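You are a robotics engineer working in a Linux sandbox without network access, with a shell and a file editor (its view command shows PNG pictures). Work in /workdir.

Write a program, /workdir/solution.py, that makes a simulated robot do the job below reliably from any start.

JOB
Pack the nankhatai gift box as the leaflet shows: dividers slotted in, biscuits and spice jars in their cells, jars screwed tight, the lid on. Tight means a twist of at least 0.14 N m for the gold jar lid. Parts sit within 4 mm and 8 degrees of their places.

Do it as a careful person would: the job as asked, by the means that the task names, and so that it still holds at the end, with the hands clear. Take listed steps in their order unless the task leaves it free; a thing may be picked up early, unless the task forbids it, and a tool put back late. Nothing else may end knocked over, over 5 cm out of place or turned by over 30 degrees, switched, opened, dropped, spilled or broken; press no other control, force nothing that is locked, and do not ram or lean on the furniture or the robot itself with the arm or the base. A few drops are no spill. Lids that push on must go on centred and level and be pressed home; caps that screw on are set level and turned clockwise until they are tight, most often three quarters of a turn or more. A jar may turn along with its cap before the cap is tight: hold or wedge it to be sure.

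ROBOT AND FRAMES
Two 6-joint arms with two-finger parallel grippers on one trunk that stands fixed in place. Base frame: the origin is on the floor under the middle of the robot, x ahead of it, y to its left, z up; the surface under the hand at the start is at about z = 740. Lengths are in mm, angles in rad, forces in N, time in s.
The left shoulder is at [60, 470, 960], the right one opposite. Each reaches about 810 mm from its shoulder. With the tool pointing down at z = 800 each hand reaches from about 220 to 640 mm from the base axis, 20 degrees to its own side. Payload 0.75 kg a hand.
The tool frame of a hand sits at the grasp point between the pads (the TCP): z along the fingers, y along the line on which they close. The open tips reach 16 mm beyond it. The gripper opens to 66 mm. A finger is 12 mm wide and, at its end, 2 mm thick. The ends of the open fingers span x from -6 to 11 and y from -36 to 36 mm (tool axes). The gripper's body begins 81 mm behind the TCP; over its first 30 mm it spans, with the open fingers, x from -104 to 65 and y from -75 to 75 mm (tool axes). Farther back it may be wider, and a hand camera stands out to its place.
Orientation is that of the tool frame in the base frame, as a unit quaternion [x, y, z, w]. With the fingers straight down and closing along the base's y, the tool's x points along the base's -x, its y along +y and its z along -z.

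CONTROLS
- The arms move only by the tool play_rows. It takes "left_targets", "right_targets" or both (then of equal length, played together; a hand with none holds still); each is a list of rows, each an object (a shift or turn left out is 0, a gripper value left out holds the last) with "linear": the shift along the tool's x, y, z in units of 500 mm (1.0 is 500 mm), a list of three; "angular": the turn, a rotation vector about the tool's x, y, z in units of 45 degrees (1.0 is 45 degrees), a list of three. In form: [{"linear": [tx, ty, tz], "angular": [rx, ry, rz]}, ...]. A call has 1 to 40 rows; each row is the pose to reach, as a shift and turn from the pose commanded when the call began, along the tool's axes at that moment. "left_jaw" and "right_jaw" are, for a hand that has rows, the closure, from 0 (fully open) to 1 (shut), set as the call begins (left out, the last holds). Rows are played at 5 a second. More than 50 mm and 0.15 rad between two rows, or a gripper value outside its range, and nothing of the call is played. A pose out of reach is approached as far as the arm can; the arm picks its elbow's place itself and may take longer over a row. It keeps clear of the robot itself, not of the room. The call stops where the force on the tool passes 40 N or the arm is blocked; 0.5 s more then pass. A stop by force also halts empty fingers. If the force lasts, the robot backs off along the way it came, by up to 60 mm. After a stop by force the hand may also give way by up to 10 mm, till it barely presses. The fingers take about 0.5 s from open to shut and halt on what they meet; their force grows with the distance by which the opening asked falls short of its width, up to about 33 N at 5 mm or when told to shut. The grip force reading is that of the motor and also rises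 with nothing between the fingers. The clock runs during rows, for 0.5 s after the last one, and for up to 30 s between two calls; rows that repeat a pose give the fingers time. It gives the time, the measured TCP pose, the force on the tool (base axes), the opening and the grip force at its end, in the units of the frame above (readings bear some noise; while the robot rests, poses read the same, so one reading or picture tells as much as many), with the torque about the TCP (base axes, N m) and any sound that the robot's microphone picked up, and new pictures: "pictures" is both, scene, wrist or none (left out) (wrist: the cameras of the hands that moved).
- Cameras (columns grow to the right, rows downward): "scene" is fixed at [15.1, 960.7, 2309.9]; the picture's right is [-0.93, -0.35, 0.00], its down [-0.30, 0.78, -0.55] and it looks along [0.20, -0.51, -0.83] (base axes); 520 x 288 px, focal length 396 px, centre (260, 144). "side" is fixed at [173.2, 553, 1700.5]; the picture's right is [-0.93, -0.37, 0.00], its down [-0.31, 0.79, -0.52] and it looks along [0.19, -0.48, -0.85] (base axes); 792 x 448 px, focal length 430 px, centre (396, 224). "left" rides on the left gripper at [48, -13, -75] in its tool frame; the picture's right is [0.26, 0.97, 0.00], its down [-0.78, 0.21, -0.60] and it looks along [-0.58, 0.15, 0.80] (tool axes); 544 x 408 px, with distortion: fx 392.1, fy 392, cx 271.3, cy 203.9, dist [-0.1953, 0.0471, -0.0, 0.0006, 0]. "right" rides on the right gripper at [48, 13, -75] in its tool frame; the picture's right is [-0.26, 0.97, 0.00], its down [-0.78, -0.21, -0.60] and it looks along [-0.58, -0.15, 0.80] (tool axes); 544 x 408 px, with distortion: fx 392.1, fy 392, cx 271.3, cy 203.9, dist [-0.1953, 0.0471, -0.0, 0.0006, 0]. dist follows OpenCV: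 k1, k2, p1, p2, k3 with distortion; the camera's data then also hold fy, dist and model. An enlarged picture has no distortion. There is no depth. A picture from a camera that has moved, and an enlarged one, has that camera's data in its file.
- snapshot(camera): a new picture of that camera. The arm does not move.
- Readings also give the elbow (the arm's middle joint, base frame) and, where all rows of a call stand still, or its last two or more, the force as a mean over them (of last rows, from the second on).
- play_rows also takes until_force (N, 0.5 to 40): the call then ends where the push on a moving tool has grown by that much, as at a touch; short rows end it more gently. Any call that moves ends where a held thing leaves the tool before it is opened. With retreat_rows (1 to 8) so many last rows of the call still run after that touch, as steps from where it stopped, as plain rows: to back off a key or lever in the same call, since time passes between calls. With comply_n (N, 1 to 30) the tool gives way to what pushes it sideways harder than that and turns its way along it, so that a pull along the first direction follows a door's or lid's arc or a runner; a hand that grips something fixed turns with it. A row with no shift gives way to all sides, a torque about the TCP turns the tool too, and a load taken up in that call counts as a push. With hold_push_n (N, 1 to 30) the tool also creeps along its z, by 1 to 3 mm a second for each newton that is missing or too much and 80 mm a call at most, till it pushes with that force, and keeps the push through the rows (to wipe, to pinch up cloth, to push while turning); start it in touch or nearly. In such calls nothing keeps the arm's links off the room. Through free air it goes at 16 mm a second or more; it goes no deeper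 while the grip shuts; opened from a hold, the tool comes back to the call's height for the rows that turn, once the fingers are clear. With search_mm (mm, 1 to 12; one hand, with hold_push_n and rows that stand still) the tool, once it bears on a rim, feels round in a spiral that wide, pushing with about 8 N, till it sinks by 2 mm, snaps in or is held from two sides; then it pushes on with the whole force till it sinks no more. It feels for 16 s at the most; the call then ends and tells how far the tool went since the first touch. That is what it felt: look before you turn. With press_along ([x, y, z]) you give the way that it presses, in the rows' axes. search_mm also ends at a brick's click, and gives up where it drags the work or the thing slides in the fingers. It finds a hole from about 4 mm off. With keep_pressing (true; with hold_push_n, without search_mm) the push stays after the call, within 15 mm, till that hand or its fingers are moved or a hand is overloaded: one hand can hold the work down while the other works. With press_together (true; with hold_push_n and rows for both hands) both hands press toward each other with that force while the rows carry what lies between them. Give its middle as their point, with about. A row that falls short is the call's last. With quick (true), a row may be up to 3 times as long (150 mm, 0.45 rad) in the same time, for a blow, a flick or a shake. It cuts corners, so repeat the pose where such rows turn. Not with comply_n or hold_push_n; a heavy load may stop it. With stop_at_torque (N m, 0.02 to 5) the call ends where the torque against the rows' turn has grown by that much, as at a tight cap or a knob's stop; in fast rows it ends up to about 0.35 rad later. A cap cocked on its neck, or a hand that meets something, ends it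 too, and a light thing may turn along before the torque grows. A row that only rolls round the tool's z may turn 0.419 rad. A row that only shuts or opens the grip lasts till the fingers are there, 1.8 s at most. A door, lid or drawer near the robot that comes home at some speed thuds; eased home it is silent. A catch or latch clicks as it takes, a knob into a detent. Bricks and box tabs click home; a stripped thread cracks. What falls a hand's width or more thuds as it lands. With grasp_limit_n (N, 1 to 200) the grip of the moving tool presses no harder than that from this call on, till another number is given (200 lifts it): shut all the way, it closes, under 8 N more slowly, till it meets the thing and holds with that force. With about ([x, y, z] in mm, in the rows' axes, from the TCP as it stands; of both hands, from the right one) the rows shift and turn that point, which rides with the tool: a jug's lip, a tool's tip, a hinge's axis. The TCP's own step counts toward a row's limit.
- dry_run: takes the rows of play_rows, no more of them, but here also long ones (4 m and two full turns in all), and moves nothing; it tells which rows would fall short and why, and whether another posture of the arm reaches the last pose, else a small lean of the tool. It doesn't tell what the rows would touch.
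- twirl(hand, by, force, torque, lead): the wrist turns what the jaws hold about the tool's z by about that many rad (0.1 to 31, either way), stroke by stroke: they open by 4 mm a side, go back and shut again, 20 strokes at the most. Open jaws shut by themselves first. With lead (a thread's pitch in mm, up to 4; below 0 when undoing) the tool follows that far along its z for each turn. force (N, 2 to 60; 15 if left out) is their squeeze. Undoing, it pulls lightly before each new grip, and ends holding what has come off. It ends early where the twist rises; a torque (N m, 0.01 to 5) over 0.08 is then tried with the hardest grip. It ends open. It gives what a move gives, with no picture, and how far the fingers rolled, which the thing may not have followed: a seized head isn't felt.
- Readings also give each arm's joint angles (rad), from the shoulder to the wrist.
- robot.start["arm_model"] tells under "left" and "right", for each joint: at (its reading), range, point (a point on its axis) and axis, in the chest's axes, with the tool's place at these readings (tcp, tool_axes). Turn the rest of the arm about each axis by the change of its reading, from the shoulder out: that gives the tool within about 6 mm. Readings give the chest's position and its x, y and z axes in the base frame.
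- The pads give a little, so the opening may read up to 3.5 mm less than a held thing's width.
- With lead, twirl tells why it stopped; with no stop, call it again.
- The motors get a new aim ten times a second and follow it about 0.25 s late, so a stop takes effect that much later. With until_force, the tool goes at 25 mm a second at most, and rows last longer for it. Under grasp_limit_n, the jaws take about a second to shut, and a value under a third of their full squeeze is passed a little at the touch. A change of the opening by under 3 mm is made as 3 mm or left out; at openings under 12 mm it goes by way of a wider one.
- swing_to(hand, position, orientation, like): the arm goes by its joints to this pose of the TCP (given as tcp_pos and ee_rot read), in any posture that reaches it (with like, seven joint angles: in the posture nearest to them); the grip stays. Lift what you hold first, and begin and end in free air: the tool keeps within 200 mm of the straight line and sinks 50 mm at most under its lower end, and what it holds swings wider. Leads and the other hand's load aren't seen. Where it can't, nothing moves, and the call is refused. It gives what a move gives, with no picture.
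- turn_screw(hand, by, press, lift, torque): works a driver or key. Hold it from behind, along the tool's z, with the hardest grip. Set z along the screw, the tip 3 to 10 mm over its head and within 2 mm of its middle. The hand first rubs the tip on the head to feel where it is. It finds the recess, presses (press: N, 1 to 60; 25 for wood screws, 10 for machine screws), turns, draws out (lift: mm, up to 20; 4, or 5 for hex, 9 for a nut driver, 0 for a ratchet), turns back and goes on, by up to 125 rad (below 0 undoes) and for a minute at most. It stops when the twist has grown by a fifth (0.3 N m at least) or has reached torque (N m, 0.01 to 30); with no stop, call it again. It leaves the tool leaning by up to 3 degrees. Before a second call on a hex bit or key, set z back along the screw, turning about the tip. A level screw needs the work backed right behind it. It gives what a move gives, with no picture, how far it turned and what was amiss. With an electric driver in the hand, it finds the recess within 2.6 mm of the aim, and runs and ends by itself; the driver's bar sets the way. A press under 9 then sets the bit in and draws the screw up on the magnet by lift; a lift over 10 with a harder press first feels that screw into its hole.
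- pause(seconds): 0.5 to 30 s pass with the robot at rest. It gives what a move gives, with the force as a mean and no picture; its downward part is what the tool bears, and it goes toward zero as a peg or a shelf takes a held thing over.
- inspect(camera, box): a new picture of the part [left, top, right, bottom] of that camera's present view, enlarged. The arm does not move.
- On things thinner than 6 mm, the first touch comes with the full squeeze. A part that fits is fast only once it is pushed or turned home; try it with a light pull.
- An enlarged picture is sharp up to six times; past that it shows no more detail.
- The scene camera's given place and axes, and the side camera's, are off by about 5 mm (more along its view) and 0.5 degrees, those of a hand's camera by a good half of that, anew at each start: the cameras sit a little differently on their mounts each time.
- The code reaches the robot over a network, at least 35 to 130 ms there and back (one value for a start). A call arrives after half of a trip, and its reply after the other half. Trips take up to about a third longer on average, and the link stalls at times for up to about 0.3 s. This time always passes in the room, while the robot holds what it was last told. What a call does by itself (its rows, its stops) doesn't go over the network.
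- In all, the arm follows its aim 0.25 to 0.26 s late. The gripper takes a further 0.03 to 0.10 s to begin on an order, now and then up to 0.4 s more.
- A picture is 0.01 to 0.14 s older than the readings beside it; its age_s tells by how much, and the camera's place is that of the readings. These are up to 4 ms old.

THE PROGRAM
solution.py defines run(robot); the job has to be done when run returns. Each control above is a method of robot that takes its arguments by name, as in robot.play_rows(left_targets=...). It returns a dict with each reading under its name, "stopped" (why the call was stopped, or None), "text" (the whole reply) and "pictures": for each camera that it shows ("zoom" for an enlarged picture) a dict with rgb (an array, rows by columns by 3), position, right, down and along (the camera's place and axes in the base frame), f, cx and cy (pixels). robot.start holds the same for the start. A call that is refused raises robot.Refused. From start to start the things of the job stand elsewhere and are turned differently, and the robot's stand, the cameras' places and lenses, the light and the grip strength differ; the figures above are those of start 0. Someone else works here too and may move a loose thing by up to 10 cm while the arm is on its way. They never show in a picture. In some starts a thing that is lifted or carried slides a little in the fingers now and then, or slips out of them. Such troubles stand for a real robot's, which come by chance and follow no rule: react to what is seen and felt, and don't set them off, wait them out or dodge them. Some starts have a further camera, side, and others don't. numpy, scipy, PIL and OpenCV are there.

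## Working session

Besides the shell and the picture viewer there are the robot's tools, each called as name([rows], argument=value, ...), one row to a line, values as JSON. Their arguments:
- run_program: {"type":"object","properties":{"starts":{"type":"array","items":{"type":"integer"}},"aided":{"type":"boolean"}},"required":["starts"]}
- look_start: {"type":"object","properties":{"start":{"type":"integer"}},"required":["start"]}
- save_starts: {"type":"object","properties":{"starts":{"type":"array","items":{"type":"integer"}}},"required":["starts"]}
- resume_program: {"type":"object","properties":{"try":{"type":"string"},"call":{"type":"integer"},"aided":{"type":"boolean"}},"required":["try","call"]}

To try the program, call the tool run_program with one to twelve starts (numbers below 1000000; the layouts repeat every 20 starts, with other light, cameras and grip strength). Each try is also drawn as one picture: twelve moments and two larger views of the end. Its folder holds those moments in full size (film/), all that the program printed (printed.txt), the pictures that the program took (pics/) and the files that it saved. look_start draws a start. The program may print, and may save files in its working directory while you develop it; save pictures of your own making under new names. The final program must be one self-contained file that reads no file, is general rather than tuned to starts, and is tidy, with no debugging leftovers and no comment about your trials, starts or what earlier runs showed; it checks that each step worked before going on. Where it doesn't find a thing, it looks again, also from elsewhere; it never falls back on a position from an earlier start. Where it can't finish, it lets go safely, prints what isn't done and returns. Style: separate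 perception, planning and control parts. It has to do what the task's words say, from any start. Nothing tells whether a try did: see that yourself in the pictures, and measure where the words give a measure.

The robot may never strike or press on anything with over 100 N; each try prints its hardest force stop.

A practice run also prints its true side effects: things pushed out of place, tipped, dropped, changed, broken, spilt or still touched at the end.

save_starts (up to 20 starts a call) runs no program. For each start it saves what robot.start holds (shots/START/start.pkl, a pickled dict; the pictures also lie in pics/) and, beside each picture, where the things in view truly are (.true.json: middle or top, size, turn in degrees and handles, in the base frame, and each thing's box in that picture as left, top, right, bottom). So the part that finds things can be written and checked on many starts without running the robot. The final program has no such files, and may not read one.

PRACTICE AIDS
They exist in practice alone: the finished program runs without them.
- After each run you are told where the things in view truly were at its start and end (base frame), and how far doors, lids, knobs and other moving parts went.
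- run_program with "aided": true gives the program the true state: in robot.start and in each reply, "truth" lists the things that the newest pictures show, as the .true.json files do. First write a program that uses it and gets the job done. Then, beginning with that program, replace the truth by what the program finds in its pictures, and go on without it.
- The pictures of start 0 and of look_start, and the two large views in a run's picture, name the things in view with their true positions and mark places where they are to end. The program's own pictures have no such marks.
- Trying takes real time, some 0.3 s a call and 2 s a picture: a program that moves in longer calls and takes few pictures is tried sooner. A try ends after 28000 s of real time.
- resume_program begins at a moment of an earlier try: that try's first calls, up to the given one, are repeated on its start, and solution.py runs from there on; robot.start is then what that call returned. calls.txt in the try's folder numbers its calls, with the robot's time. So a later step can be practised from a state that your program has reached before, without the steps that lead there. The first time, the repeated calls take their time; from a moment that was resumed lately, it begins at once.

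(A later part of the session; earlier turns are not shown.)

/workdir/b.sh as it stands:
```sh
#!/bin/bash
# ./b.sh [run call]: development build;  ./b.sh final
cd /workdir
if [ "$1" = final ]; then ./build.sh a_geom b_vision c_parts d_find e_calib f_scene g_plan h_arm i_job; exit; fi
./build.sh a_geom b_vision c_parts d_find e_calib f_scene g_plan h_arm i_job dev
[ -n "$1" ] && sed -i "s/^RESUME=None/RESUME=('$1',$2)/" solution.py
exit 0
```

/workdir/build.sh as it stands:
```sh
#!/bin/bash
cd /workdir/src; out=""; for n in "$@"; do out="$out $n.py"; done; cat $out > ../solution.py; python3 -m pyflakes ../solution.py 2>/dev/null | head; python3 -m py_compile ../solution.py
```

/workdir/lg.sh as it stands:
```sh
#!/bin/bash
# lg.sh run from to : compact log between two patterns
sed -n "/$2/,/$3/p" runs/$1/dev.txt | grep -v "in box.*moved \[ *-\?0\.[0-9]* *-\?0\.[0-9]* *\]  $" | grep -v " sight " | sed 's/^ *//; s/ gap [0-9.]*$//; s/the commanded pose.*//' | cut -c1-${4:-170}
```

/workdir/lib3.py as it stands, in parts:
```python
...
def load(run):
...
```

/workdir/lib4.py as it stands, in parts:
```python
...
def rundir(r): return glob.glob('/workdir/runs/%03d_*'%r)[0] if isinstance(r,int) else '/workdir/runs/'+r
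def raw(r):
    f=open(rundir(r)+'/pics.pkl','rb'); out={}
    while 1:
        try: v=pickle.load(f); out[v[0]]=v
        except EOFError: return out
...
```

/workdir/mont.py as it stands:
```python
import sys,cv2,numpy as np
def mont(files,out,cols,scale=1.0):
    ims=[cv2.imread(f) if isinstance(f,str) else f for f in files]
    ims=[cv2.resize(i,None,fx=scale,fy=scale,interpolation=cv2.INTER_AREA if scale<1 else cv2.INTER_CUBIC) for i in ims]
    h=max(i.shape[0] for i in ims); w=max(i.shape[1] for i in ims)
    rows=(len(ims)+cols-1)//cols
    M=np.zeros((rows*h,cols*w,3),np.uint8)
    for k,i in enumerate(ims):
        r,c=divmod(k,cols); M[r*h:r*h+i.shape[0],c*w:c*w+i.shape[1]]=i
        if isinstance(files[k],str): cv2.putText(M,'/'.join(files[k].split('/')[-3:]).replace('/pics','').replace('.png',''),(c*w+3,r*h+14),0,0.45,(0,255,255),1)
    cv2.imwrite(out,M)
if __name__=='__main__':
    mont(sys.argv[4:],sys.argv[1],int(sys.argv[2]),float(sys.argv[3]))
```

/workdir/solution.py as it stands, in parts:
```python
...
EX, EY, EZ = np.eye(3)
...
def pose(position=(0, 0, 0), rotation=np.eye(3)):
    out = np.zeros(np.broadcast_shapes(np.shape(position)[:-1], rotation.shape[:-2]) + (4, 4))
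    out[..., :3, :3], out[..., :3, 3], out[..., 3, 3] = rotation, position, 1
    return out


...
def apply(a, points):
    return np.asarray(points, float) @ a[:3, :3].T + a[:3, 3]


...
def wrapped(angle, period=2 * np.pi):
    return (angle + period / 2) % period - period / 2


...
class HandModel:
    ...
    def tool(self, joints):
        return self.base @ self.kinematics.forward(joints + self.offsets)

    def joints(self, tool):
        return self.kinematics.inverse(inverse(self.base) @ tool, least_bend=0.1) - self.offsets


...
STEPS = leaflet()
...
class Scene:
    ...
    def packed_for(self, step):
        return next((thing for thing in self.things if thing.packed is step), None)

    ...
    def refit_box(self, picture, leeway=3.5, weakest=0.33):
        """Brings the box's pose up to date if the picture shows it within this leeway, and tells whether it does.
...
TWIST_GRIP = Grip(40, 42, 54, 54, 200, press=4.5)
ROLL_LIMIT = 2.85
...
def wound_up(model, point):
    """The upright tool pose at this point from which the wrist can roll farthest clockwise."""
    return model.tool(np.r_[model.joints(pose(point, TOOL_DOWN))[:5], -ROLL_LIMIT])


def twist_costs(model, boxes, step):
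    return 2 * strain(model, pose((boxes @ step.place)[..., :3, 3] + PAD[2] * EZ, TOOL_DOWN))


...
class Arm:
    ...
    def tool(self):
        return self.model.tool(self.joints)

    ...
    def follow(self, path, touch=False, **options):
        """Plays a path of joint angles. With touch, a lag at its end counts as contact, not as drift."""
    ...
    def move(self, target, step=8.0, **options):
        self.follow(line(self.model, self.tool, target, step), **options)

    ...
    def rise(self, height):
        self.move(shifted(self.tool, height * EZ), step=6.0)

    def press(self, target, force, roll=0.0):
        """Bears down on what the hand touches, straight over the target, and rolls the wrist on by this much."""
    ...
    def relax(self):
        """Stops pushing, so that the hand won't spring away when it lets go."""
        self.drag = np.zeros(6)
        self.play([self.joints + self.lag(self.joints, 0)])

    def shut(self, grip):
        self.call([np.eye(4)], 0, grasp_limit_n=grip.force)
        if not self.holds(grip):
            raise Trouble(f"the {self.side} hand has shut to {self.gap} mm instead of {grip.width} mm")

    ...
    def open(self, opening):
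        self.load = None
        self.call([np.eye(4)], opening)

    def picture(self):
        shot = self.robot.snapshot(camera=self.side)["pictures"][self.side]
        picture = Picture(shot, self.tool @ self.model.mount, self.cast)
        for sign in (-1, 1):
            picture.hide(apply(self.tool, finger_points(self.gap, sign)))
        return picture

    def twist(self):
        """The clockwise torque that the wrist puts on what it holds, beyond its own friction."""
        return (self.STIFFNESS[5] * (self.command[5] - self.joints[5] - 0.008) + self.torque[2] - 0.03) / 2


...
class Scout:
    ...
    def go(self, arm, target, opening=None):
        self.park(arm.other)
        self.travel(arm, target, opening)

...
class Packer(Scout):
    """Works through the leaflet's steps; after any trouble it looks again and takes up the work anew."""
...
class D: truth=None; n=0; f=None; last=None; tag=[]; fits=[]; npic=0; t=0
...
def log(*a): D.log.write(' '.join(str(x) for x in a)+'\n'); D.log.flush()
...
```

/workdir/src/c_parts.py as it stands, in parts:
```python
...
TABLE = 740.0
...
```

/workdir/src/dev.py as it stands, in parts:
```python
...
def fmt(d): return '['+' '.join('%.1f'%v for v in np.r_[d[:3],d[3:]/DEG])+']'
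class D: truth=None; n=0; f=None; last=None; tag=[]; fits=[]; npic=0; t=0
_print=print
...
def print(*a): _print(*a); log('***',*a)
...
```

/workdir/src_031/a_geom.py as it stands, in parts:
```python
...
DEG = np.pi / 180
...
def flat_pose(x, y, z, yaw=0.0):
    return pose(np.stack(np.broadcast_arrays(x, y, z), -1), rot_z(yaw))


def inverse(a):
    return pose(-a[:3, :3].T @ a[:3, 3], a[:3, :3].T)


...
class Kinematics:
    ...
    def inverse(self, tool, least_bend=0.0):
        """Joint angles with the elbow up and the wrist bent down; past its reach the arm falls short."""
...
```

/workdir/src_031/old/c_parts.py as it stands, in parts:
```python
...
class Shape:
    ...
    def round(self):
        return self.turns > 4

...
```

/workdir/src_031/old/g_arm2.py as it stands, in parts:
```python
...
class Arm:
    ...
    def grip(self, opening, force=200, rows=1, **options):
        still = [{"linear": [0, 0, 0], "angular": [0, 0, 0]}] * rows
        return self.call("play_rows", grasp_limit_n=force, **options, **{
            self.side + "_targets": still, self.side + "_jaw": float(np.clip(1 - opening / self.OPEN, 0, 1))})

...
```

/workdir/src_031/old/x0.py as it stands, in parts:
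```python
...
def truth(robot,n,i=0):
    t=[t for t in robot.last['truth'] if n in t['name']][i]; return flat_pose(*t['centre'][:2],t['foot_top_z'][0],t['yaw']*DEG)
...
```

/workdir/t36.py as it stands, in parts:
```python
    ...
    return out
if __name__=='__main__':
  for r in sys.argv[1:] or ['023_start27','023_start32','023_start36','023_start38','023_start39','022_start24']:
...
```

```bash
cd /workdir; for s in 118 111 115 116 110; do echo == $s; grep -n "stroke\|STEP 1[012]\|Trouble" runs/035_start$s/dev.txt | cut -c1-400| sed 's/ -\?[0-9.]*:/ /g'; done;  sed -n 251,272p runs/035_start107/dev.txt | cut -c1-150; sed -n 268,290p runs/035_start103/dev.txt | cut -c1-150
```

```text
== 118
133:*** Trouble: the clove jar is no longer where it was.
254:STEP 10 saffron jar screwed tight call 333 t 553 real 808
259:     stroke False [-0.7  0.1 -3.5] -0(-0.7) 2(-1.0) 1(-1.2) 1(-1.3) -1(-1.5) -1(-1.5) 0(-1.6) -2(-1.8) -3(-1.9) -0(-2.0) -2(-2.3) -0(-2.4) 0(-2.6) 1(-2.8) -0(-2.9) -2(-3.1) -1(-3.2) -2(-3.3) -4(-3.5)
262:     stroke True [ 0.8  1.1 -4.7] -4(-1.7) 6(-1.8) 5(-1.9) 10(-2.0) 11(-2.0) 15(-2.1) 9(-2.9) 14(-3.2) 18(-3.4) 18(-3.7) 26(-4.2) 39(-4.7)
268:STEP 11 pistachio jar screwed tight call 381 t 631 real 949
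273:     stroke False [ 2.   1.3 -4.5] -1(-1.7) 0(-1.8) -2(-2.1) -1(-2.3) 4(-2.5) -1(-2.6) 0(-2.8) -1(-2.9) 1(-3.1) 1(-3.3) 2(-3.2) 3(-3.4) 4(-3.5) 1(-3.7) 1(-4.1) -0(-4.3) 2(-4.2) 1(-4.4) -2(-4.5)
276:     stroke True [ 0.2  1.6 -5.9] -2(-2.5) 1(-2.7) 13(-3.1) 16(-3.4) 22(-3.5) 24(-4.1) 23(-5.9)
282:STEP 12 clove jar screwed tight call 424 t 704 real 1074
296:     stroke False [-0.3 -1.7  1.3] -1(4.0) 1(4.0) 1(3.8) 0(3.6) -3(3.5) -6(3.2) 1(3.0) -4(3.0) -2(2.8) -2(2.8) -3(2.4) -7(2.3) -6(2.2) -5(2.1) -4(1.9) -6(2.0) -6(1.8) -0(1.4) -4(1.3)
299:     stroke True [-2.3 -1.1 -3.7] -3(-2.6) 10(-2.8) 10(-2.8) 16(-2.9) 16(-3.0) 18(-3.0) 18(-3.1) 22(-3.2) 34(-3.7)
== 111
237:STEP 11 pistachio jar screwed tight call 308 t 522 real 759
242:     stroke False [ 0.9 -0.4 -4.4] -2(-1.5) 3(-1.6) 2(-1.9) 2(-2.0) 5(-2.1) 4(-2.1) 4(-2.4) 1(-2.5) -2(-2.7) -1(-2.9) 2(-3.1) 4(-3.2) 1(-3.4) 0(-3.5) 0(-3.6) -3(-3.8) 3(-4.0) 3(-4.0) 0(-4.2) 2(-4.4)
245:     stroke True [ 2.6  0.4 -2.7] -1(-2.1) 12(-2.3) 14(-2.4) 21(-2.4) 24(-2.5) 19(-2.6) 26(-2.7)
251:STEP 10 saffron jar screwed tight call 352 t 597 real 878
256:     stroke False [ 0.9 -0.3 -3.1] -3(-0.2) 1(-0.4) -2(-0.5) 4(-0.6) 0(-0.8) -2(-0.9) 1(-1.0) -0(-1.2) 2(-1.3) -1(-1.7) 2(-2.0) -2(-2.0) 0(-2.2) -3(-2.3) -2(-2.4) -2(-2.6) -1(-2.8) -3(-2.9) -2(-3.1)
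259:     stroke True [ 2.   0.9 -3.9] 5(-3.3) 6(-3.5) 3(-3.5) 8(-3.6) 21(-3.6) 19(-3.8) 20(-3.9) 29(-3.9)
265:STEP 12 clove jar screwed tight call 396 t 670 real 994
279:     stroke False [ 1.  -0.1 -2.9] 3(0.4) 2(0.2) 5(0.3) 6(0.2) 3(0.2) 10(-0.0) 4(-0.0) 9(-0.3) 5(-0.3) 1(-0.4) 2(-0.5) 2(-0.7) 10(-0.8) 6(-0.9) -3(-1.0) -0(-1.1) 9(-1.2) 2(-1.4) 8(-1.5) 1(-1.6) 10(-1.7) 3(-1.8) -3(-1.9) 9(-2.0) 4(-2.5) 4(-2.7) 1(-2.9)
282:     stroke True [ 0.3 -0.9 -3.3] -2(-2.5) 9(-2.7) 2(-2.6) 22(-3.0) 15(-3.0) 27(-3.2) 24(-3.3)
== 115
278:STEP 10 saffron jar screwed tight call 353 t 588 real 845
283:     stroke False [-0.5  0.2 -2.3] -1(0.7) -2(0.4) -2(0.3) -3(0.0) -4(-0.1) 1(-0.4) 1(-0.3) 2(-0.5) 0(-0.6) -7(-1.1) -2(-1.4) -4(-1.2) -2(-1.3) -2(-1.4) -0(-1.6) -4(-1.9) -0(-2.1) -4(-2.3) 2(-2.3)
286:     stroke False [-0.4  0.4 -5.2] -5(-3.7) 7(-4.0) 8(-4.1) 14(-4.2) 5(-5.2)
289:     stroke True [ 0.1  0.4 -4.6] 19(-2.3) 17(-2.7) 23(-3.7) 26(-4.6)
295:STEP 11 pistachio jar screwed tight call 403 t 673 real 990
300:     stroke False [-0.1 -1.  -3.2] 1(-0.3) -2(-0.4) -1(-0.5) -3(-0.5) -0(-0.9) 0(-1.0) 0(-1.2) 1(-1.4) -1(-1.6) 0(-1.9) 3(-1.9) 0(-2.1) -1(-2.2) -3(-2.4) -1(-2.6) -2(-2.6) -1(-2.8) -1(-3.1) 1(-3.2)
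303:     stroke True [ 1.6  1.3 -5.4] -1(-3.0) 9(-3.3) 9(-3.4) 15(-3.8) 12(-4.1) 19(-4.2) 14(-4.3) 23(-4.2) 23(-4.5) 19(-5.4)
309:STEP 12 clove jar screwed tight call 449 t 750 real 1119
314:     stroke False [-0.1 -1.5 -2.6] 1(0.2) 0(0.0) 0(-0.4) 1(-0.5) 1(-0.7) -0(-0.8) 2(-0.6) -1(-0.7) 1(-1.0) -4(-1.1) -1(-1.4) -1(-1.5) -0(-1.7) -3(-1.7) -1(-1.9) 1(-2.0) 0(-2.3) -1(-2.5) 0(-2.6)
317:     stroke True [-0.9 -1.  -5.6] 0(-1.5) 7(-1.7) 7(-2.2) 7(-2.5) 11(-2.6) 11(-2.7) 16(-3.6) 16(-3.8) 20(-4.0) 24(-4.5) 30(-5.6)
445:*** Trouble: the left hand has shut to 42.2 mm instead of 49 mm.
458:*** Trouble: the left hand has shut to 42.0 mm instead of 49 mm.
== 116
171:*** Trouble: the pistachio jar has slipped out.
266:STEP 10 saffron jar screwed tight call 345 t 555 real 809
271:     stroke False [ 1.7  1.2 -4.6] 2(-1.3) -2(-1.6) -1(-1.8) -1(-2.1) 0(-2.2) -1(-2.3) 1(-2.6) -2(-2.8) -1(-3.0) 1(-3.2) -1(-3.4) -4(-3.5) -2(-3.7) 2(-3.9) -2(-4.2) 0(-4.4) -1(-4.6)
274:     stroke False [ 1.6  0.9 -5.1] 2(-0.5) 1(-0.8) 3(-0.9) 9(-1.1) 12(-1.2) 16(-1.5) 16(-2.7) 17(-3.7) 17(-5.1)
277:     stroke False [ 1.6  0.9 -5.1] 
280:     stroke False [-0.1  2.  -5. ] 18(-3.7) 18(-4.2) 23(-5.0)
283:     stroke True [ 0.6  0.2 -1.6] 2(0.1) 34(-0.4) 40(-1.6)
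291:STEP 11 pistachio jar screwed tight call 410 t 656 real 987
296:     stroke False [ 1.  -1.1 -1.9] 1(1.4) 1(1.3) 0(1.2) -1(1.1) 3(0.9) 2(0.6) -1(0.4) 1(0.2) 2(0.1) 0(-0.4) -1(-0.5) 2(-0.7) 3(-0.8) 2(-0.8) 2(-1.1) 2(-1.2) 1(-1.3) -1(-1.7) -0(-1.9)
299:     stroke False [-1.2 -0.5 -4.6] -3(-0.6) 2(-1.4) 18(-1.8) 18(-3.2) 19(-3.6) 15(-4.6)
302:     stroke False [-1.6  1.3 -5.2] 22(-5.2)
305:     stroke False [-2.3  2.1 -5.8] 37(-1.8) 21(-4.3) 29(-5.8)
308:     stroke False [-3.6 -1.7 -6.2] 17(-1.0) 22(-2.4) 23(-4.2) 8(-6.2)
314:STEP 11 pistachio jar screwed tight call 475 t 757 real 1153
319:     stroke True [ 0.7  0.7 -6.5] 21(-2.9) 31(-3.9) 27(-6.5)
322:     stroke False [ 1.4  0.4 -5. ] 10(-4.3) 23(-5.0)
325:     stroke True [ 0.   1.9 -4.7] 12(-3.2) 25(-3.9) 38(-4.7)
328:     stroke True [ 0.5  0.5 -1.7] 10(1.3) 16(0.4) 25(-0.2) 28(-1.7)
359:STEP 12 clove jar screwed tight call 537 t 838 real 1266
364:     stroke False [-1.3 -1.  -4.5] -1(0.4) 1(0.2) 1(-0.1) 1(-0.7) -1(-1.0) 3(-1.4) -3(-1.7) 0(-1.9) -2(-2.0) -0(-2.3) 0(-2.7) -0(-2.9) -2(-3.1) 1(-3.4) -3(-3.6) 0(-3.9) -2(-4.2) 2(-4.5)
367:     stroke False [-0.9  0.5 -4.9] 2(-2.7) -2(-3.0) -1(-3.3) 8(-4.1) 1(-4.9)
370:     stroke True [ 0.9  1.1 -5.3] 8(-2.4) 18(-3.2) 16(-3.8) 22(-4.2) 22(-4.5) 40(-5.3)
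== 110
255:STEP 12 clove jar screwed tight call 332 t 597 real 844
260:     stroke False [ 1.7  1.4 -3.9] -2(-1.2) -2(-1.5) 1(-1.7) 1(-1.8) 2(-1.9) 1(-2.0) 0(-2.2) -0(-2.4) -1(-2.5) -1(-2.4) 2(-2.5) 0(-2.7) 2(-3.2) 0(-3.3) 2(-3.4) -0(-3.6) -0(-3.9) 2(-4.0) 2(-3.9)
263:     stroke True [ 2.1 -1.  -2.8] 2(-0.7) 8(-0.9) 7(-0.8) 10(-1.0) 12(-0.9) 18(-1.0) 21(-1.0) 15(-1.2) 24(-1.7) 29(-2.8)
298:STEP 11 pistachio jar screwed tight call 407 t 716 real 1034
303:     stroke False [0.9 0.2 0.1] -2(2.9) -1(2.8) -3(2.6) -2(2.5) 1(2.4) -2(2.0) -3(1.8) -1(2.0) 1(1.9) -0(1.6) -1(1.3) -2(1.1) -0(1.0) -0(0.9) -2(0.8) -0(0.5) 0(0.4) -3(0.3) -2(0.1)
306:     stroke True [ 0.6 -0.7 -3.6] -1(-2.2) 9(-2.4) 5(-2.6) 14(-2.5) 14(-2.5) 18(-2.6) 19(-2.6) 21(-2.7) 28(-3.6)
312:STEP 10 saffron jar screwed tight call 452 t 794 real 1174
317:     stroke False [-1.   0.9 -3.1] 0(-0.2) -4(-0.6) -3(-0.8) -3(-0.9) -2(-0.8) -2(-0.9) -5(-1.1) -2(-1.2) -5(-1.4) -0(-1.6) -4(-1.7) -5(-1.9) -5(-2.2) -8(-2.3) -2(-2.5) -1(-2.7) -5(-2.8) -0(-2.9) -2(-3.1)
320:     stroke False [-0.5  0.  -4.6] 2(-4.4) 5(-4.5) 6(-4.6)
323:     stroke True [ 0.1  0.5 -3. ] 22(-2.2) 22(-2.3) 31(-2.5) 38(-3.0)
686:*** Trouble: the box lid won't go in.
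STEP 10 saffron jar screwed tight call 322 t 592 real 844
  p90 box 207/279 w0.70 [-0.8 -0.0 -0.2 0.4 -0.1 -0.4] 
  p90 refit jar lid 49/56 [-0.6 -0.6 0.5 0.2 0.0 0.0] 
     move c325 [-0.2 0.1 0.9 -0.1 -0.2 0.3] e1.32 tilt 0 gap 54.0
     shut c326 40.8 [-0.1 -0.0 -0.2 -0.1 0.0 0.1]
     stroke False [-0.5  0.5 -4.8] -2.6:-2(-0.1) -2.3:-1(-0.4) -2.0:-4(-1.2) -1.7:-3(-2.0) -1.4:-7(-3.0) -1.1:-2(-4.4) -0.8:-3(-4.8)
     move c337 [-0.1 2.0 -3.7 0.2 0.3 0.5] e1.33 tilt 0 gap 54.0
     shut c338 40.0 [-0.4 -0.3 0.5 0.2 -0.1 0.1]
     stroke False [-1.1  1.2 -5.1] -2.6:-0(-5.1)
     move c343 [-0.5 -0.3 0.6 -0.1 -0.1 0.0] e1.33 tilt 0 gap 54.0
     shut c344 41.0 [-0.0 0.1 0.2 -0.0 -0.1 0.0]
     stroke False [ 0.5 -0.4 -4.5] -2.6:1(-1.2) -2.3:2(-1.3) -2.0:-0(-2.4) -1.7:1(-2.6) -1.4:-0(-3.2) -1.1:2(-3.4) -0.8:1(-3.7) -0.5:3(-4.0) -0.2:2(-4
     move c357 [-0.3 -0.2 -1.2 0.0 0.1 0.0] e1.32 tilt 0 gap 54.0
     shut c358 40.8 [0.6 0.6 0.7 -0.0 0.0 -0.0]
     stroke False [-1.4 -0.3 -5.1] -2.6:-2(-2.6) -2.3:-1(-3.0) -2.0:-1(-3.4) -1.7:1(-4.0) -1.4:9(-4.3) -1.3:16(-5.1)
     move c368 [-0.1 1.1 0.5 0.3 0.2 0.3] e1.32 tilt 0 gap 54.5
     shut c369 41.0 [-0.0 0.1 0.4 -0.0 0.0 -0.0]
     stroke False [-0.7  0.4 -5.3] -2.6:12(-1.1) -2.5:14(-2.6) -2.4:16(-3.7) -2.4:16(-5.3)
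     move c378 [-0.9 0.9 -0.6 0.1 -0.0 0.1] e1.32 tilt 1 gap 54.0
  p91 box 417/520 w0.70 [0.7 0.1 -0.5 -0.0 -0.2 0.2] 
    p91 in box pistachio jar 56/83 [2.3 4.9 0.0 -0.0 -0.0 1.6] moved [ 0. -0.]  
    p91 in box saffron jar 42/83 [0.1 0.4 0.0 -0.0 -0.0 0.2] moved [0.1 0.8]  
STEP 12 clove jar screwed tight call 346 t 608 real 883
  p92 box 214/261 w0.77 [0.4 0.7 0.1 -0.0 0.3 -0.2] 
  p92 refit jar lid 51/55 [-0.5 0.1 0.8 -0.1 0.2 0.0] 
     move c350 [1.0 -0.3 -1.1 -0.1 0.1 0.3] e1.39 tilt 0 gap 53.9
     shut c351 40.9 [-0.3 0.1 -0.2 0.0 -0.0 0.3]
     stroke False [ 1.2 -0.8 -4.7] -2.6:-3(-1.7) -2.3:-1(-1.6) -2.0:-2(-1.7) -1.7:-3(-2.3) -1.4:-5(-2.5) -1.1:0(-2.6) -0.8:-1(-2.8) -0.5:2(-3.0) -0.2:
     move c375 [-1.5 -1.0 -2.9 -0.6 0.1 0.2] e1.38 tilt 0 gap 53.9
     shut c376 40.9 [-0.4 0.6 1.1 0.3 0.3 -0.0]
     stroke False [-2.3  0.3 -4.7] -2.6:5(-3.7) -2.5:-1(-4.0) -2.2:8(-4.3) -2.1:8(-4.7)
     move c384 [0.7 -0.1 2.9 0.3 -0.0 -0.2] e1.39 tilt 0 gap 53.5
     shut c385 40.9 [0.1 -0.3 0.3 0.0 -0.1 -0.1]
     stroke False [-1.9  0.2 -4.9] -2.6:14(1.7) -2.5:11(0.2) -2.4:3(-1.7) -2.1:19(-3.5) -2.1:28(-4.9)
     move c394 [-0.4 -0.8 -3.6 -0.2 0.1 0.0] e1.39 tilt 0 gap 53.5
     shut c395 40.6 [0.0 0.2 1.5 0.1 0.0 -0.4]
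     stroke False [-2.2  0.5 -5.3] -2.6:19(-4.0) -2.5:25(-5.3)
     move c401 [-0.1 -0.3 0.7 0.0 0.2 -0.1] e1.39 tilt 0 gap 54.2
     shut c402 40.9 [0.0 1.4 1.7 0.2 -0.2 0.5]
     stroke False [-1.2  1.3 -4.7] -2.6:18(-0.2) -2.5:18(-1.3) -2.4:17(-2.5) -2.4:15(-3.9) -2.3:17(-4.7)
     move c412 [0.4 0.7 0.8 0.3 -0.2 0.6] e1.37 tilt 1 gap 53.5
  p93 box 388/556 w0.67 [14.4 -0.9 0.3 -0.1 0.0 -15.8] 
    p93 in box saffron jar 62/88 [-4.2 -0.5 0.0 0.0 0.0 -0.9] moved [-0.9  0.7]  
    p93 in box pistachio jar 52/84 [-0.6 4.8 0.0 -0.0 -0.0 4.3] moved [0.4 1.1]  
    p93 in box clove jar 46/73 [-1.9 -0.7 0.0 -0.0 0.0 -0.4] moved [ 0.3 -1.5]  
```

```bash
cd /workdir; cat > x3.sh <<'XEOF'
#!/bin/bash
./b.sh $1 $2; cat >> solution.py <<EOF

def _work(self):
    sc=self.scene
    def T(name): return next(t for t in D.last['truth'] if t['name']==name)
    step=STEPS[$3]
    jar=sc.packed_for(step.jar); arm=min(self.arms, key=lambda arm: twist_costs(arm.model, sc.box, step)); grip=TWIST_GRIP; robot=arm.robot; s=arm.side
    def row():
        b,j,c=T('gift box'),T('square '+jar.kind.name),T('gold jar lid'); a=arm
        log('q %.2f lag %.0f tq %.0f tw %.0f d'%(a.joints[5],(a.command[5]-a.joints[5])*1000,a.torque[2]*100,a.twist()*100),(a.tool[:3,3]-axis),'F',D.last[s+'_ft_force'][2],'g',a.gap,D.last[s+'_grip_force'],'| box',*map(int,b['centre'][:2]),int(b['yaw']),'jar',*map(int,j['centre']),int(j['yaw']),j['tilt'],'cap',int(c['centre'][2]),int(c['yaw']-j['yaw']))
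    above=(42+16)*EZ
    self.go(arm, wound_up(arm.model, apply(jar.pose, above + 25 * EZ)), grip.opening)
    sc.refit_box(arm.picture()); robot.snapshot(camera='scene')
    axis=apply(sc.box@step.jar.place,above); point=np.r_[jar.pose[:2,3],axis[2]]
    arm.move(wound_up(arm.model, point), step=6); arm.shut(grip); row()
    while arm.joints[5]<2.5:
        arm.press(wound_up(arm.model,axis),1.5,0.9); row()
    for P in (0,1.5,3,4.5,1.5,3):
        arm.relax(); arm.open(54); point=np.r_[arm.tool[:2,3],axis[2]]; arm.rise(8); log('PRESS',P)
        arm.follow([np.r_[arm.joints[:5], -ROLL_LIMIT]]); arm.move(wound_up(arm.model, point), step=6); arm.shut(grip); row()
        axis=point; y0=T('gift box')['yaw']; t=0; n=0
        while n<16 and abs(wrapped(T('gift box')['yaw']-y0,360))<4 and arm.tool[2,3]>axis[2]-6:
            arm.press(wound_up(arm.model,axis),P,0.2 if t<0.045 else 0.06); row(); t=arm.twist(); n+=1
    arm.relax(); arm.open(54); arm.rise(25)
Packer.work=_work
EOF
python3 -m py_compile solution.py
XEOF
chmod +x x3.sh; ./x3.sh 035_start107 322 10
```

```text
(no output)
```

resume_program(try="035_start107", call=322, aided=true)

```text
start 107: the program crashed; ended at 602 s after 5 calls; force stops 0; side effects: gf cap0 is still touched; picture: runs/036_start107/film.png
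truly, at the start (base frame, mm): gift box middle [467.0, 108.0, 753.0], turned -97.0 degrees; long divider middle [480.0, 400.0, 758.0], turned -90.0 degrees; long divider middle [520.0, 400.0, 758.0], turned -90.0 degrees; short divider middle [560.0, 400.0, 758.0], turned -90.0 degrees; short divider middle [600.0, 400.0, 758.0], turned -90.0 degrees; square saffron jar middle [332.0, 574.0, 762.0], turned -2.0 degrees; square pistachio jar middle [401.0, 265.0, 767.0], turned 2.0 degrees; square clove jar middle [436.0, 541.0, 766.0], turned 172.0 degrees; cardamom biscuit case middle [315.0, -157.0, 764.0], turned 178.0 degrees; rose biscuit case middle [306.0, -71.0, 764.0], turned -55.0 degrees; cocoa biscuit case middle [322.0, -247.0, 764.0], turned -87.0 degrees; cocoa biscuit case middle [385.0, -80.0, 764.0], turned -87.0 degrees; rose biscuit case middle [392.0, -244.0, 764.0], turned -87.0 degrees; cardamom biscuit case middle [488.0, -340.0, 756.0], turned -173.0 degrees; gift box lid middle [533.0, -155.0, 786.0], turned -87.0 degrees; gold jar lid middle [513.0, 551.0, 746.0], turned 103.0 degrees
truly, at the end (base frame, mm): gift box middle [469.0, 107.0, 753.0], turned -98.0 degrees; long divider middle [441.0, 111.0, 756.0], turned -98.0 degrees; long divider middle [498.0, 103.0, 756.0], turned -98.0 degrees; short divider middle [474.0, 138.0, 756.0], turned -8.0 degrees; short divider middle [465.0, 77.0, 756.0], turned -8.0 degrees; square saffron jar middle [480.0, 168.0, 768.0], turned -6.0 degrees; square pistachio jar middle [473.0, 104.0, 768.0], turned -97.0 degrees; square clove jar middle [461.0, 47.0, 768.0], turned -7.0 degrees; cardamom biscuit case middle [315.0, -157.0, 764.0], turned 178.0 degrees; rose biscuit case middle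 [306.0, -71.0, 764.0], turned -55.0 degrees; cocoa biscuit case middle [322.0, -247.0, 764.0], turned -87.0 degrees; cocoa biscuit case middle [385.0, -80.0, 764.0], turned -87.0 degrees; rose biscuit case middle [392.0, -244.0, 764.0], turned -87.0 degrees; cardamom biscuit case middle [488.0, -340.0, 756.0], turned -173.0 degrees; gift box lid middle [533.0, -155.0, 786.0], turned -87.0 degrees; gold jar lid middle [480.0, 168.0, 790.0], turned 169.0 degrees
Traceback (most recent call last):
  File "solution.py", line 2153, in run
    _run(Log(robot)); log('END calls',D.n,'pics',D.npic,'t %.0f'%D.t,'real %.0f'%(time.time()-D.t0))
    ~~~~^^^^^^^^^^^^
  File "solution.py", line 2045, in run
    packer.work()
    ~~~~~~~~~~~^^
  File "solution.py", line 2167, in _work
    arm.move(wound_up(arm.model, point), step=6); arm.shut(grip); row()
                                                                  ~~~^^
  File "solution.py", line 2162, in row
    log('q %.2f lag %.0f tq %.0f tw %.0f d'%(a.joints[5],(a.command[5]-a.joints[5])*1000,a.torque[2]*100,a.twist()*100),(a.tool[:3,3]-axis),'F',D.last[s+'_ft_force'][2],'g',a.gap,D.last[s+'_grip_force'],'| box',*map(int,b['centre'][:2]),int(b['yaw']),'jar',*map(int,j['centre']),int(j['yaw']),j['tilt'],'cap',int(c['centre'][2]),int(c['yaw']-j['yaw']))
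                                                                                                         ~~~~~~~^^
  File "solution.py", line 2095, in w
    if after: after(r,b,*a,**k)
              ~~~~~^^^^^^^^^^^^
  File "solution.py", line 2131, in <lambda>
    wrap(Arm,'twist',lambda r,_,arm: D.fits.append('%.1f:%.0f(%.1f)'%(arm.joints[5],r*100,D.dz[2])))
                                                                                          ^^^^
AttributeError: type object 'D' has no attribute 'dz'
```

```bash
cd /workdir; cat runs/036*/dev.txt | grep -v "move\|shut" | cut -c1-130
```

```text
  p90 box 211/282 w0.72 [-0.5 -0.1 -0.0 0.4 -0.1 -0.3] 
```

```bash
cd /workdir; sed -i 's/class D: truth=None;/class D: dz=np.zeros(3); truth=None;/' src/dev.py; ./x3.sh 035_start107 322 10; wc -l solution.py
```

```text
2177 solution.py
```

resume_program(try="035_start107", call=322, aided=true)

```text
start 107: the program ran to its end; ended at 678 s after 48 calls; force stops 0; side effects: none; picture: runs/037_start107/film.png
truly, at the start (base frame, mm): gift box middle [467.0, 108.0, 753.0], turned -97.0 degrees; long divider middle [480.0, 400.0, 758.0], turned -90.0 degrees; long divider middle [520.0, 400.0, 758.0], turned -90.0 degrees; short divider middle [560.0, 400.0, 758.0], turned -90.0 degrees; short divider middle [600.0, 400.0, 758.0], turned -90.0 degrees; square saffron jar middle [332.0, 574.0, 762.0], turned -2.0 degrees; square pistachio jar middle [401.0, 265.0, 767.0], turned 2.0 degrees; square clove jar middle [436.0, 541.0, 766.0], turned 172.0 degrees; cardamom biscuit case middle [315.0, -157.0, 764.0], turned 178.0 degrees; rose biscuit case middle [306.0, -71.0, 764.0], turned -55.0 degrees; cocoa biscuit case middle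 [322.0, -247.0, 764.0], turned -87.0 degrees; cocoa biscuit case middle [385.0, -80.0, 764.0], turned -87.0 degrees; rose biscuit case middle [392.0, -244.0, 764.0], turned -87.0 degrees; cardamom biscuit case middle [488.0, -340.0, 756.0], turned -173.0 degrees; gift box lid middle [533.0, -155.0, 786.0], turned -87.0 degrees; gold jar lid middle [513.0, 551.0, 746.0], turned 103.0 degrees
truly, at the end (base frame, mm): gift box middle [464.0, 121.0, 753.0], turned -101.0 degrees; long divider middle [435.0, 126.0, 756.0], turned -101.0 degrees; long divider middle [492.0, 115.0, 756.0], turned -101.0 degrees; short divider middle [470.0, 151.0, 756.0], turned -11.0 degrees; short divider middle [458.0, 90.0, 756.0], turned -11.0 degrees; square saffron jar middle [473.0, 190.0, 768.0], turned -11.0 degrees; square pistachio jar middle [468.0, 117.0, 768.0], turned -100.0 degrees; square clove jar middle [453.0, 60.0, 768.0], turned -9.0 degrees; cardamom biscuit case middle [315.0, -157.0, 764.0], turned 178.0 degrees; rose biscuit case middle [306.0, -71.0, 764.0], turned -55.0 degrees; cocoa biscuit case middle [322.0, -247.0, 764.0], turned -87.0 degrees; cocoa biscuit case middle [385.0, -80.0, 764.0], turned -87.0 degrees; rose biscuit case middle [392.0, -244.0, 764.0], turned -87.0 degrees; cardamom biscuit case middle [488.0, -340.0, 756.0], turned -173.0 degrees; gift box lid middle [533.0, -155.0, 786.0], turned -87.0 degrees; gold jar lid middle [473.0, 190.0, 787.0], turned 165.0 degrees
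Giving up: the left arm stopped: stopped in row 4 (left hand): the held thing left the tool; the commanded pose is now the measured one.
Not done: saffron jar screwed tight; pistachio jar screwed tight; clove jar screwed tight; cocoa biscuit in its place; rose biscuit in its place; cardamom biscuit in its place; cardamom biscuit in its place; rose biscuit in its place; cocoa biscuit in its place; box lid in its place.
```

```bash
cd /workdir; cat runs/037*/dev.txt | grep -v "move\|shut" | cut -c1-130
```

```text
  p90 box 199/279 w0.66 [-0.6 -0.1 -0.1 0.4 -0.1 -0.3] 
q -2.85 lag 3 tq 1 tw -3 d [ 2.4 -0.6  1.8] F 4.4 g 40.8 20.8 | box 469 107 -98 jar 480 168 768 -6 0 cap 790 175
q -1.95 lag 3 tq 6 tw -0 d [ 1.9 -0.1  0.7] F 6.9 g 40.8 21.2 | box 469 107 -98 jar 480 168 768 -8 0 cap 790 126
q -1.06 lag 7 tq 12 tw 4 d [ 1.3  0.4 -0.1] F 9.4 g 40.8 21.2 | box 469 107 -98 jar 480 169 768 -9 0 cap 789 76
q -0.16 lag 8 tq 4 tw 0 d [ 0.5  1.3 -1.4] F 6.3 g 40.8 21.1 | box 469 107 -98 jar 479 169 768 -11 0 cap 789 27
q 0.74 lag 12 tq 5 tw 2 d [ 0.3  1.6 -2.4] F 7.0 g 40.8 21.0 | box 469 107 -98 jar 478 169 768 -15 0 cap 788 -20
q 1.64 lag 11 tq 7 tw 3 d [ 0.5  1.7 -2.9] F 8.7 g 40.8 21.0 | box 469 107 -98 jar 478 170 768 -17 0 cap 788 -70
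q 2.54 lag 10 tq 2 tw 0 d [ 0.9  1.4 -3.3] F 5.8 g 40.8 21.7 | box 469 107 -98 jar 478 170 768 -19 0 cap 788 -120
PRESS 0
q -2.86 lag 6 tq 0 tw -2 d [-0.7  3.7 -1.9] F 2.0 g 41.3 20.9 | box 469 107 -98 jar 479 170 768 -19 0 cap 788 -120
q -2.67 lag 9 tq -1 tw -2 d [-0.1 -0.2 -2. ] F 5.3 g 41.3 21.2 | box 469 107 -98 jar 480 168 768 -20 0 cap 788 -130
q -2.46 lag 6 tq 6 tw 1 d [ 0.2 -0.7 -2.1] F 4.2 g 41.3 21.0 | box 469 107 -98 jar 479 168 768 -19 0 cap 788 -142
q -2.26 lag 7 tq 6 tw 1 d [ 0.5 -0.8 -2.3] F 5.1 g 41.3 21.2 | box 469 107 -98 jar 479 167 768 -19 0 cap 787 -154
q -2.07 lag 17 tq 5 tw 4 d [ 0.3 -0.5 -2.4] F 4.9 g 41.3 21.0 | box 469 107 -98 jar 479 168 768 -21 0 cap 787 197
q -1.87 lag 17 tq 8 tw 6 d [-0.1 -0.3 -2.8] F 6.3 g 41.3 20.7 | box 469 107 -98 jar 478 168 768 -28 0 cap 787 194
q -1.82 lag 21 tq 13 tw 10 d [-0.2 -0.3 -2.8] F 5.4 g 41.3 21.1 | box 469 107 -98 jar 478 168 768 -29 0 cap 787 191
q -1.76 lag 20 tq 12 tw 9 d [-0.1 -0.4 -2.9] F 5.9 g 41.3 21.0 | box 469 107 -98 jar 478 168 768 -29 0 cap 787 188
q -1.70 lag 24 tq 14 tw 11 d [-0.  -0.4 -3.1] F 4.8 g 41.3 21.3 | box 469 107 -98 jar 478 168 768 -30 0 cap 787 188
q -1.64 lag 22 tq 8 tw 7 d [ 0.1 -0.4 -3.3] F 2.7 g 41.0 20.8 | box 469 107 -98 jar 478 168 768 -29 0 cap 787 187
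q -1.58 lag 23 tq 20 tw 14 d [ 0.2 -0.3 -3.4] F 3.1 g 40.8 19.9 | box 469 107 -98 jar 478 168 768 -29 0 cap 787 187
q -1.52 lag 22 tq 18 tw 12 d [ 0.4 -0.3 -3.6] F 5.0 g 40.5 20.0 | box 469 107 -98 jar 478 168 768 -30 0 cap 787 187
q -1.46 lag 26 tq 17 tw 13 d [ 0.5 -0.3 -3.8] F 3.2 g 40.5 20.1 | box 469 107 -98 jar 478 168 768 -30 0 cap 787 185
q -1.41 lag 37 tq 29 tw 23 d [ 0.4 -0.2 -3.8] F 1.2 g 40.5 18.9 | box 469 107 -98 jar 478 168 768 -31 0 cap 787 183
q -1.35 lag 31 tq 25 tw 19 d [ 0.4 -0.2 -4.2] F 4.3 g 40.5 19.0 | box 469 107 -98 jar 478 168 768 -31 0 cap 787 180
q -1.29 lag 39 tq 25 tw 22 d [ 0.4  0.1 -4.2] F 6.4 g 40.5 19.2 | box 468 108 -98 jar 478 169 768 -32 0 cap 787 179
q -1.24 lag 40 tq 25 tw 22 d [ 0.3  0.3 -4.1] F 3.2 g 40.5 19.2 | box 468 108 -99 jar 477 169 768 -32 0 cap 787 176
PRESS 1.5
q -2.86 lag 3 tq 5 tw -1 d [ 0.7 -0.4 -0.7] F 3.1 g 40.5 21.0 | box 467 109 -100 jar 478 171 768 -28 1 cap 787 176
q -2.69 lag 33 tq 34 tw 24 d [-0.6 -0.2 -1.1] F 5.6 g 40.5 20.9 | box 467 109 -100 jar 478 172 768 -33 0 cap 787 175
q -2.63 lag 33 tq 26 tw 20 d [-0.4 -0.8 -1.7] F 4.4 g 40.5 21.3 | box 466 110 -100 jar 478 173 768 -33 0 cap 787 175
q -2.55 lag 9 tq 12 tw 5 d [-0.7 -1.4 -2. ] F 3.1 g 40.0 20.2 | box 465 111 -100 jar 477 174 768 -32 0 cap 787 175
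q -2.50 lag 26 tq 26 tw 18 d [-1.  -1.4 -2. ] F 4.9 g 40.0 19.5 | box 465 112 -101 jar 476 175 768 -32 0 cap 787 175
q -2.45 lag 34 tq 29 tw 22 d [-0.9 -1.7 -2.1] F 6.5 g 40.0 19.4 | box 464 112 -101 jar 477 175 768 -34 0 cap 787 176
q -2.38 lag 18 tq 13 tw 9 d [-1.6 -2.2 -2.2] F 4.0 g 38.6 17.4 | box 464 114 -101 jar 476 177 768 -32 0 cap 787 176
q -2.29 lag -10 tq -6 tw -11 d [-3.1 -4.7 -3.1] F 6.2 g 27.8 19.1 | box 463 115 -101 jar 474 184 768 -9 0 cap 787 175
   !! 369 stopped in row 4 (left hand): the held thing left the tool; the commanded pose is now the measured one ['stopped in row 
*** Giving up: the left arm stopped: stopped in row 4 (left hand): the held thing left the tool; the commanded pose is now the mea
*** Not done: saffron jar screwed tight; pistachio jar screwed tight; clove jar screwed tight; cocoa biscuit in its place; rose bi
END calls 370 pics 90 t 678 real 142
```

```bash
cd /workdir; for s in 111 115 116 110; do echo == $s; grep -B4 "jar isn't in its place" runs/035_start$s/dev.txt | grep "OFF\|\*\*\*" | cut -c1-150; done; cat > t53.py <<'EOF'
from lib4 import *
def truths(r):
    f=open(rundir(r)+'/truth.pkl','rb'); out={}
    while 1:
        try: n,t=pickle.load(f); out[n]=t
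        except EOFError: return out
def inbox(tr,name):
    b=next((x for x in tr if x['name']=='gift box'),None)
    if b is None: return []
    B=flat_pose(*b['centre'][:2],TABLE,b['yaw']*DEG); out=[]
    for x in tr:
        if name in x['name']:
            p=apply(inverse(B),x['centre'])
            if abs(p[:2]).max()<100: out.append((p,wrapped(x['yaw']-b['yaw'],90),x['tilt']))
    return out
def cell(p): return p[:2]-np.round(p[:2]/[62.5,57.5])*[62.5,57.5]
if __name__=='__main__':
  for r in sys.argv[1:]:
    T=truths(r); R=raw(r); print('==',r); last=None
    for n,v in R.items():
        if v[1].endswith('check_box/find_box') and n in T:
            s=' '.join('%s%s%+d'%(k[0],np.round(cell(p)).astype(int).tolist(),y) for k in ('saffron','pistachio','clove') for p,y,t in inbox(T[n],k)).replace(' ','').replace('p',' p').replace('c',' c')
            if s!=last: print(n,v[1][:8],s)
            last=s
EOF
python3 t53.py 035_start{111,115,116,110} | grep "==\|tighten"
```

```text
== 111
    p93 in box pistachio jar 43/64 [3.1 -1.3 0.0 -0.0 -0.0 -7.4] moved [ 0.  -0.2]  OFF
    p94 in box pistachio jar 35/85 [3.4 -1.4 0.0 0.0 0.0 -6.2] moved [0.2 0.3] BAD OFF
*** The pistachio jar isn't in its place.
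    p122 in box clove jar 56/64 [-3.6 0.2 -0.0 0.0 0.0 -5.1] moved [-0.2  0.2]  OFF
    p123 in box clove jar 54/85 [-3.8 0.4 -0.1 0.0 0.0 -4.5] moved [-0.2  0.2]  OFF
*** The clove jar isn't in its place.
== 115
    p106 in box pistachio jar 46/64 [0.9 -1.6 -0.0 0.0 0.0 -9.1] moved [0.1 0.1]  OFF
    p107 in box pistachio jar 55/84 [1.0 -1.7 -0.0 0.0 0.0 -8.6] moved [0.  0.1]  OFF
*** The pistachio jar isn't in its place.
== 116
    p98 in box pistachio jar 48/64 [-3.9 0.2 0.0 -0.0 -0.0 -1.2] moved [ 0.2 -0.1]  OFF
    p99 in box pistachio jar 54/85 [-3.8 0.0 0.0 0.0 -0.0 -1.1] moved [-0.   0.2]  OFF
*** The pistachio jar isn't in its place.
    p107 in box saffron jar 60/65 [3.4 -3.8 0.0 0.0 0.0 -4.6] moved [-0.7  0.1]  OFF
    p108 in box saffron jar 66/98 [3.4 -3.8 0.0 0.0 -0.0 -4.7] moved [0.  0.1]  OFF
*** The saffron jar isn't in its place.
== 110
    p92 in box clove jar 48/71 [-2.3 -2.5 -0.0 -0.0 0.0 -1.1] moved [ 0.4 -0.1]  OFF
    p93 in box clove jar 49/72 [-2.7 -3.1 -0.0 -0.0 0.0 -5.0] moved [-0.5 -0.5]  OFF
*** The clove jar isn't in its place.
    p111 in box saffron jar 34/72 [1.0 0.3 0.0 -0.0 0.0 -4.2] moved [0.7 0.1] BAD OFF
    p112 in box saffron jar 48/72 [1.4 0.5 0.0 -0.0 -0.0 -6.3] moved [1.1 0.2]  OFF
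*** The saffron jar isn't in its place.
    p118 in box saffron jar 41/65 [5.6 -0.2 -0.0 0.0 0.0 -1.5] moved [ 0.2 -0.1]  OFF
    p119 in box saffron jar 46/85 [4.2 0.3 -0.0 0.0 0.0 -2.0] moved [-1.2  0.8]  OFF
*** The saffron jar isn't in its place.
    p120 in box pistachio jar 36/72 [-1.3 -0.7 -0.0 -0.0 0.0 -8.6] moved [-0.6 -0.5]  OFF
    p121 in box pistachio jar 60/86 [-1.1 0.4 -0.0 -0.0 0.0 -7.8] moved [0.4 1. ]  OFF
*** The pistachio jar isn't in its place.
== 035_start111
== 035_start115
== 035_start116
== 035_start110
```

```bash
cd /workdir; python3 t53.py 035_start{111,115,116,110,118} | awk '$1>86 || $1=="=="' | head -70
```

```text
== 035_start111
88 do/tight s[2,-1]-4 p[3,0]-4 c[4,0]+1
90 do/slide s[2,0]-4 p[3,-1]-4 c[3,-1]+1
92 do/tight s[2,0]-5 p[3,-1]-5 c[-2,0]-6
98 do/check s[2,0]-5 p[1,0]+2 c[-2,0]-6
102 do/check s[0,0]-4 p[0,1]+3 c[-4,1]-5
104 do/slide s[0,0]-4 p[0,1]+2 c[-3,1]-6
111 do/check s[-1,-1]-4 p[-1,0]+2 c[-3,0]-5
116 do/check s[0,-1]-4 p[0,0]+2 c[-3,0]-5
127 do/check s[0,-1]-4 p[0,0]+2 c[-1,-2]+0
133 do/check s[0,-1]-4 p[-1,0]+2 c[-2,-2]+0
138 do/check s[1,-1]-4 p[0,0]+2 c[-1,-2]+0
140 do/slide s[0,-2]-3 p[0,1]+3 c[-1,-1]+1
== 035_start115
92 do/check s[3,2]+0 p[-1,-5]+0 c[0,0]+1
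94 do/tight s[0,-1]-6 p[-1,-5]+0 c[0,0]+0
96 do/tight s[0,0]-6 p[1,-1]-5 c[0,0]+0
98 do/tight s[0,-1]-5 p[1,-1]-4 c[-1,1]-5
102 do/check s[-1,-1]-6 p[0,-2]-5 c[-2,0]-6
105 do/slide s[-2,-1]-5 p[0,-2]-4 c[-2,0]-6
115 do/check s[-2,-1]-5 p[-1,-1]+4 c[-2,0]-6
125 recover/ s[0,-1]-6 p[0,-1]+3 c[0,0]-6
128 recover/ s[1,-1]-5 p[1,-1]+4 c[1,0]-6
== 035_start116
90 do/check s[-1,0]+1 p[3,-2]+0 c[-1,-2]+0
92 do/tight s[2,-1]-5 p[2,-3]+0 c[-1,-4]+1
95 do/tight s[2,-1]-6 p[-1,1]-19 c[-1,-3]+1
97 do/tight s[3,-2]-5 p[4,-1]-5 c[0,-4]+1
103 do/check s[3,-2]-5 p[2,-2]+3 c[0,-4]+1
105 do/tight s[-3,3]-4 p[3,-2]+3 c[3,1]-6
== 035_start110
89 do/check s[-2,-1]+1 p[2,-1]+1 c[1,-3]+0
91 do/tight s[-2,-2]+0 p[2,-1]+0 c[-3,-3]-6
97 do/check s[-2,-3]+1 p[2,-1]+1 c[-1,2]+1
100 do/tight s[-2,-3]+1 p[-1,0]-5 c[0,2]+1
102 do/tight s[1,0]-6 p[-1,0]-5 c[0,2]+1
117 do/check s[5,-1]+1 p[-1,0]-5 c[0,2]+1
126 do/check s[3,-1]+2 p[-1,0]-5 c[0,2]+1
134 do/check s[3,-1]+2 p[3,2]-16 c[-1,3]+1
139 do/check s[3,-1]+2 p[3,2]-16 c[0,3]+1
145 do/check s[3,-1]+2 p[3,2]-16 c[-1,3]+1
173 recover/ s[3,-1]+2 p[5,1]-13 c[0,3]+1
== 035_start118
87 do/check s[2,0]+2 p[-2,5]+1 c[-3,1]+1
93 do/check s[2,0]+2 p[-2,5]+1 c[-2,1]+1
95 do/tight s[1,-1]-7 p[-2,5]+0 c[-2,-1]+0
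97 do/tight s[2,0]-7 p[0,0]-5 c[-2,0]+0
99 do/slide s[1,0]-7 p[0,-1]-6 c[-2,-1]+0
101 do/tight s[1,0]-6 p[0,0]-5 c[4,0]-6
105 do/check s[2,-1]-6 p[0,-1]-5 c[4,0]-6
109 do/check s[1,-1]-7 p[0,-1]-5 c[3,-1]-6
111 do/slide s[1,0]-6 p[-1,0]-5 c[3,0]-5
115 do/check s[1,-1]-6 p[-1,-1]-5 c[3,0]-6
125 do/slide s[1,0]-7 p[0,-1]-6 c[4,-2]-6
129 do/check s[2,-1]-7 p[-1,-1]-5 c[3,-2]-6
133 do/check s[1,0]-7 p[0,-1]-6 c[4,-2]-6
```

```bash
cd /workdir; ./lg.sh 035_start104 "STEP 2" "STEP 2.*xx" | head -64
```

```text
(no output)
```

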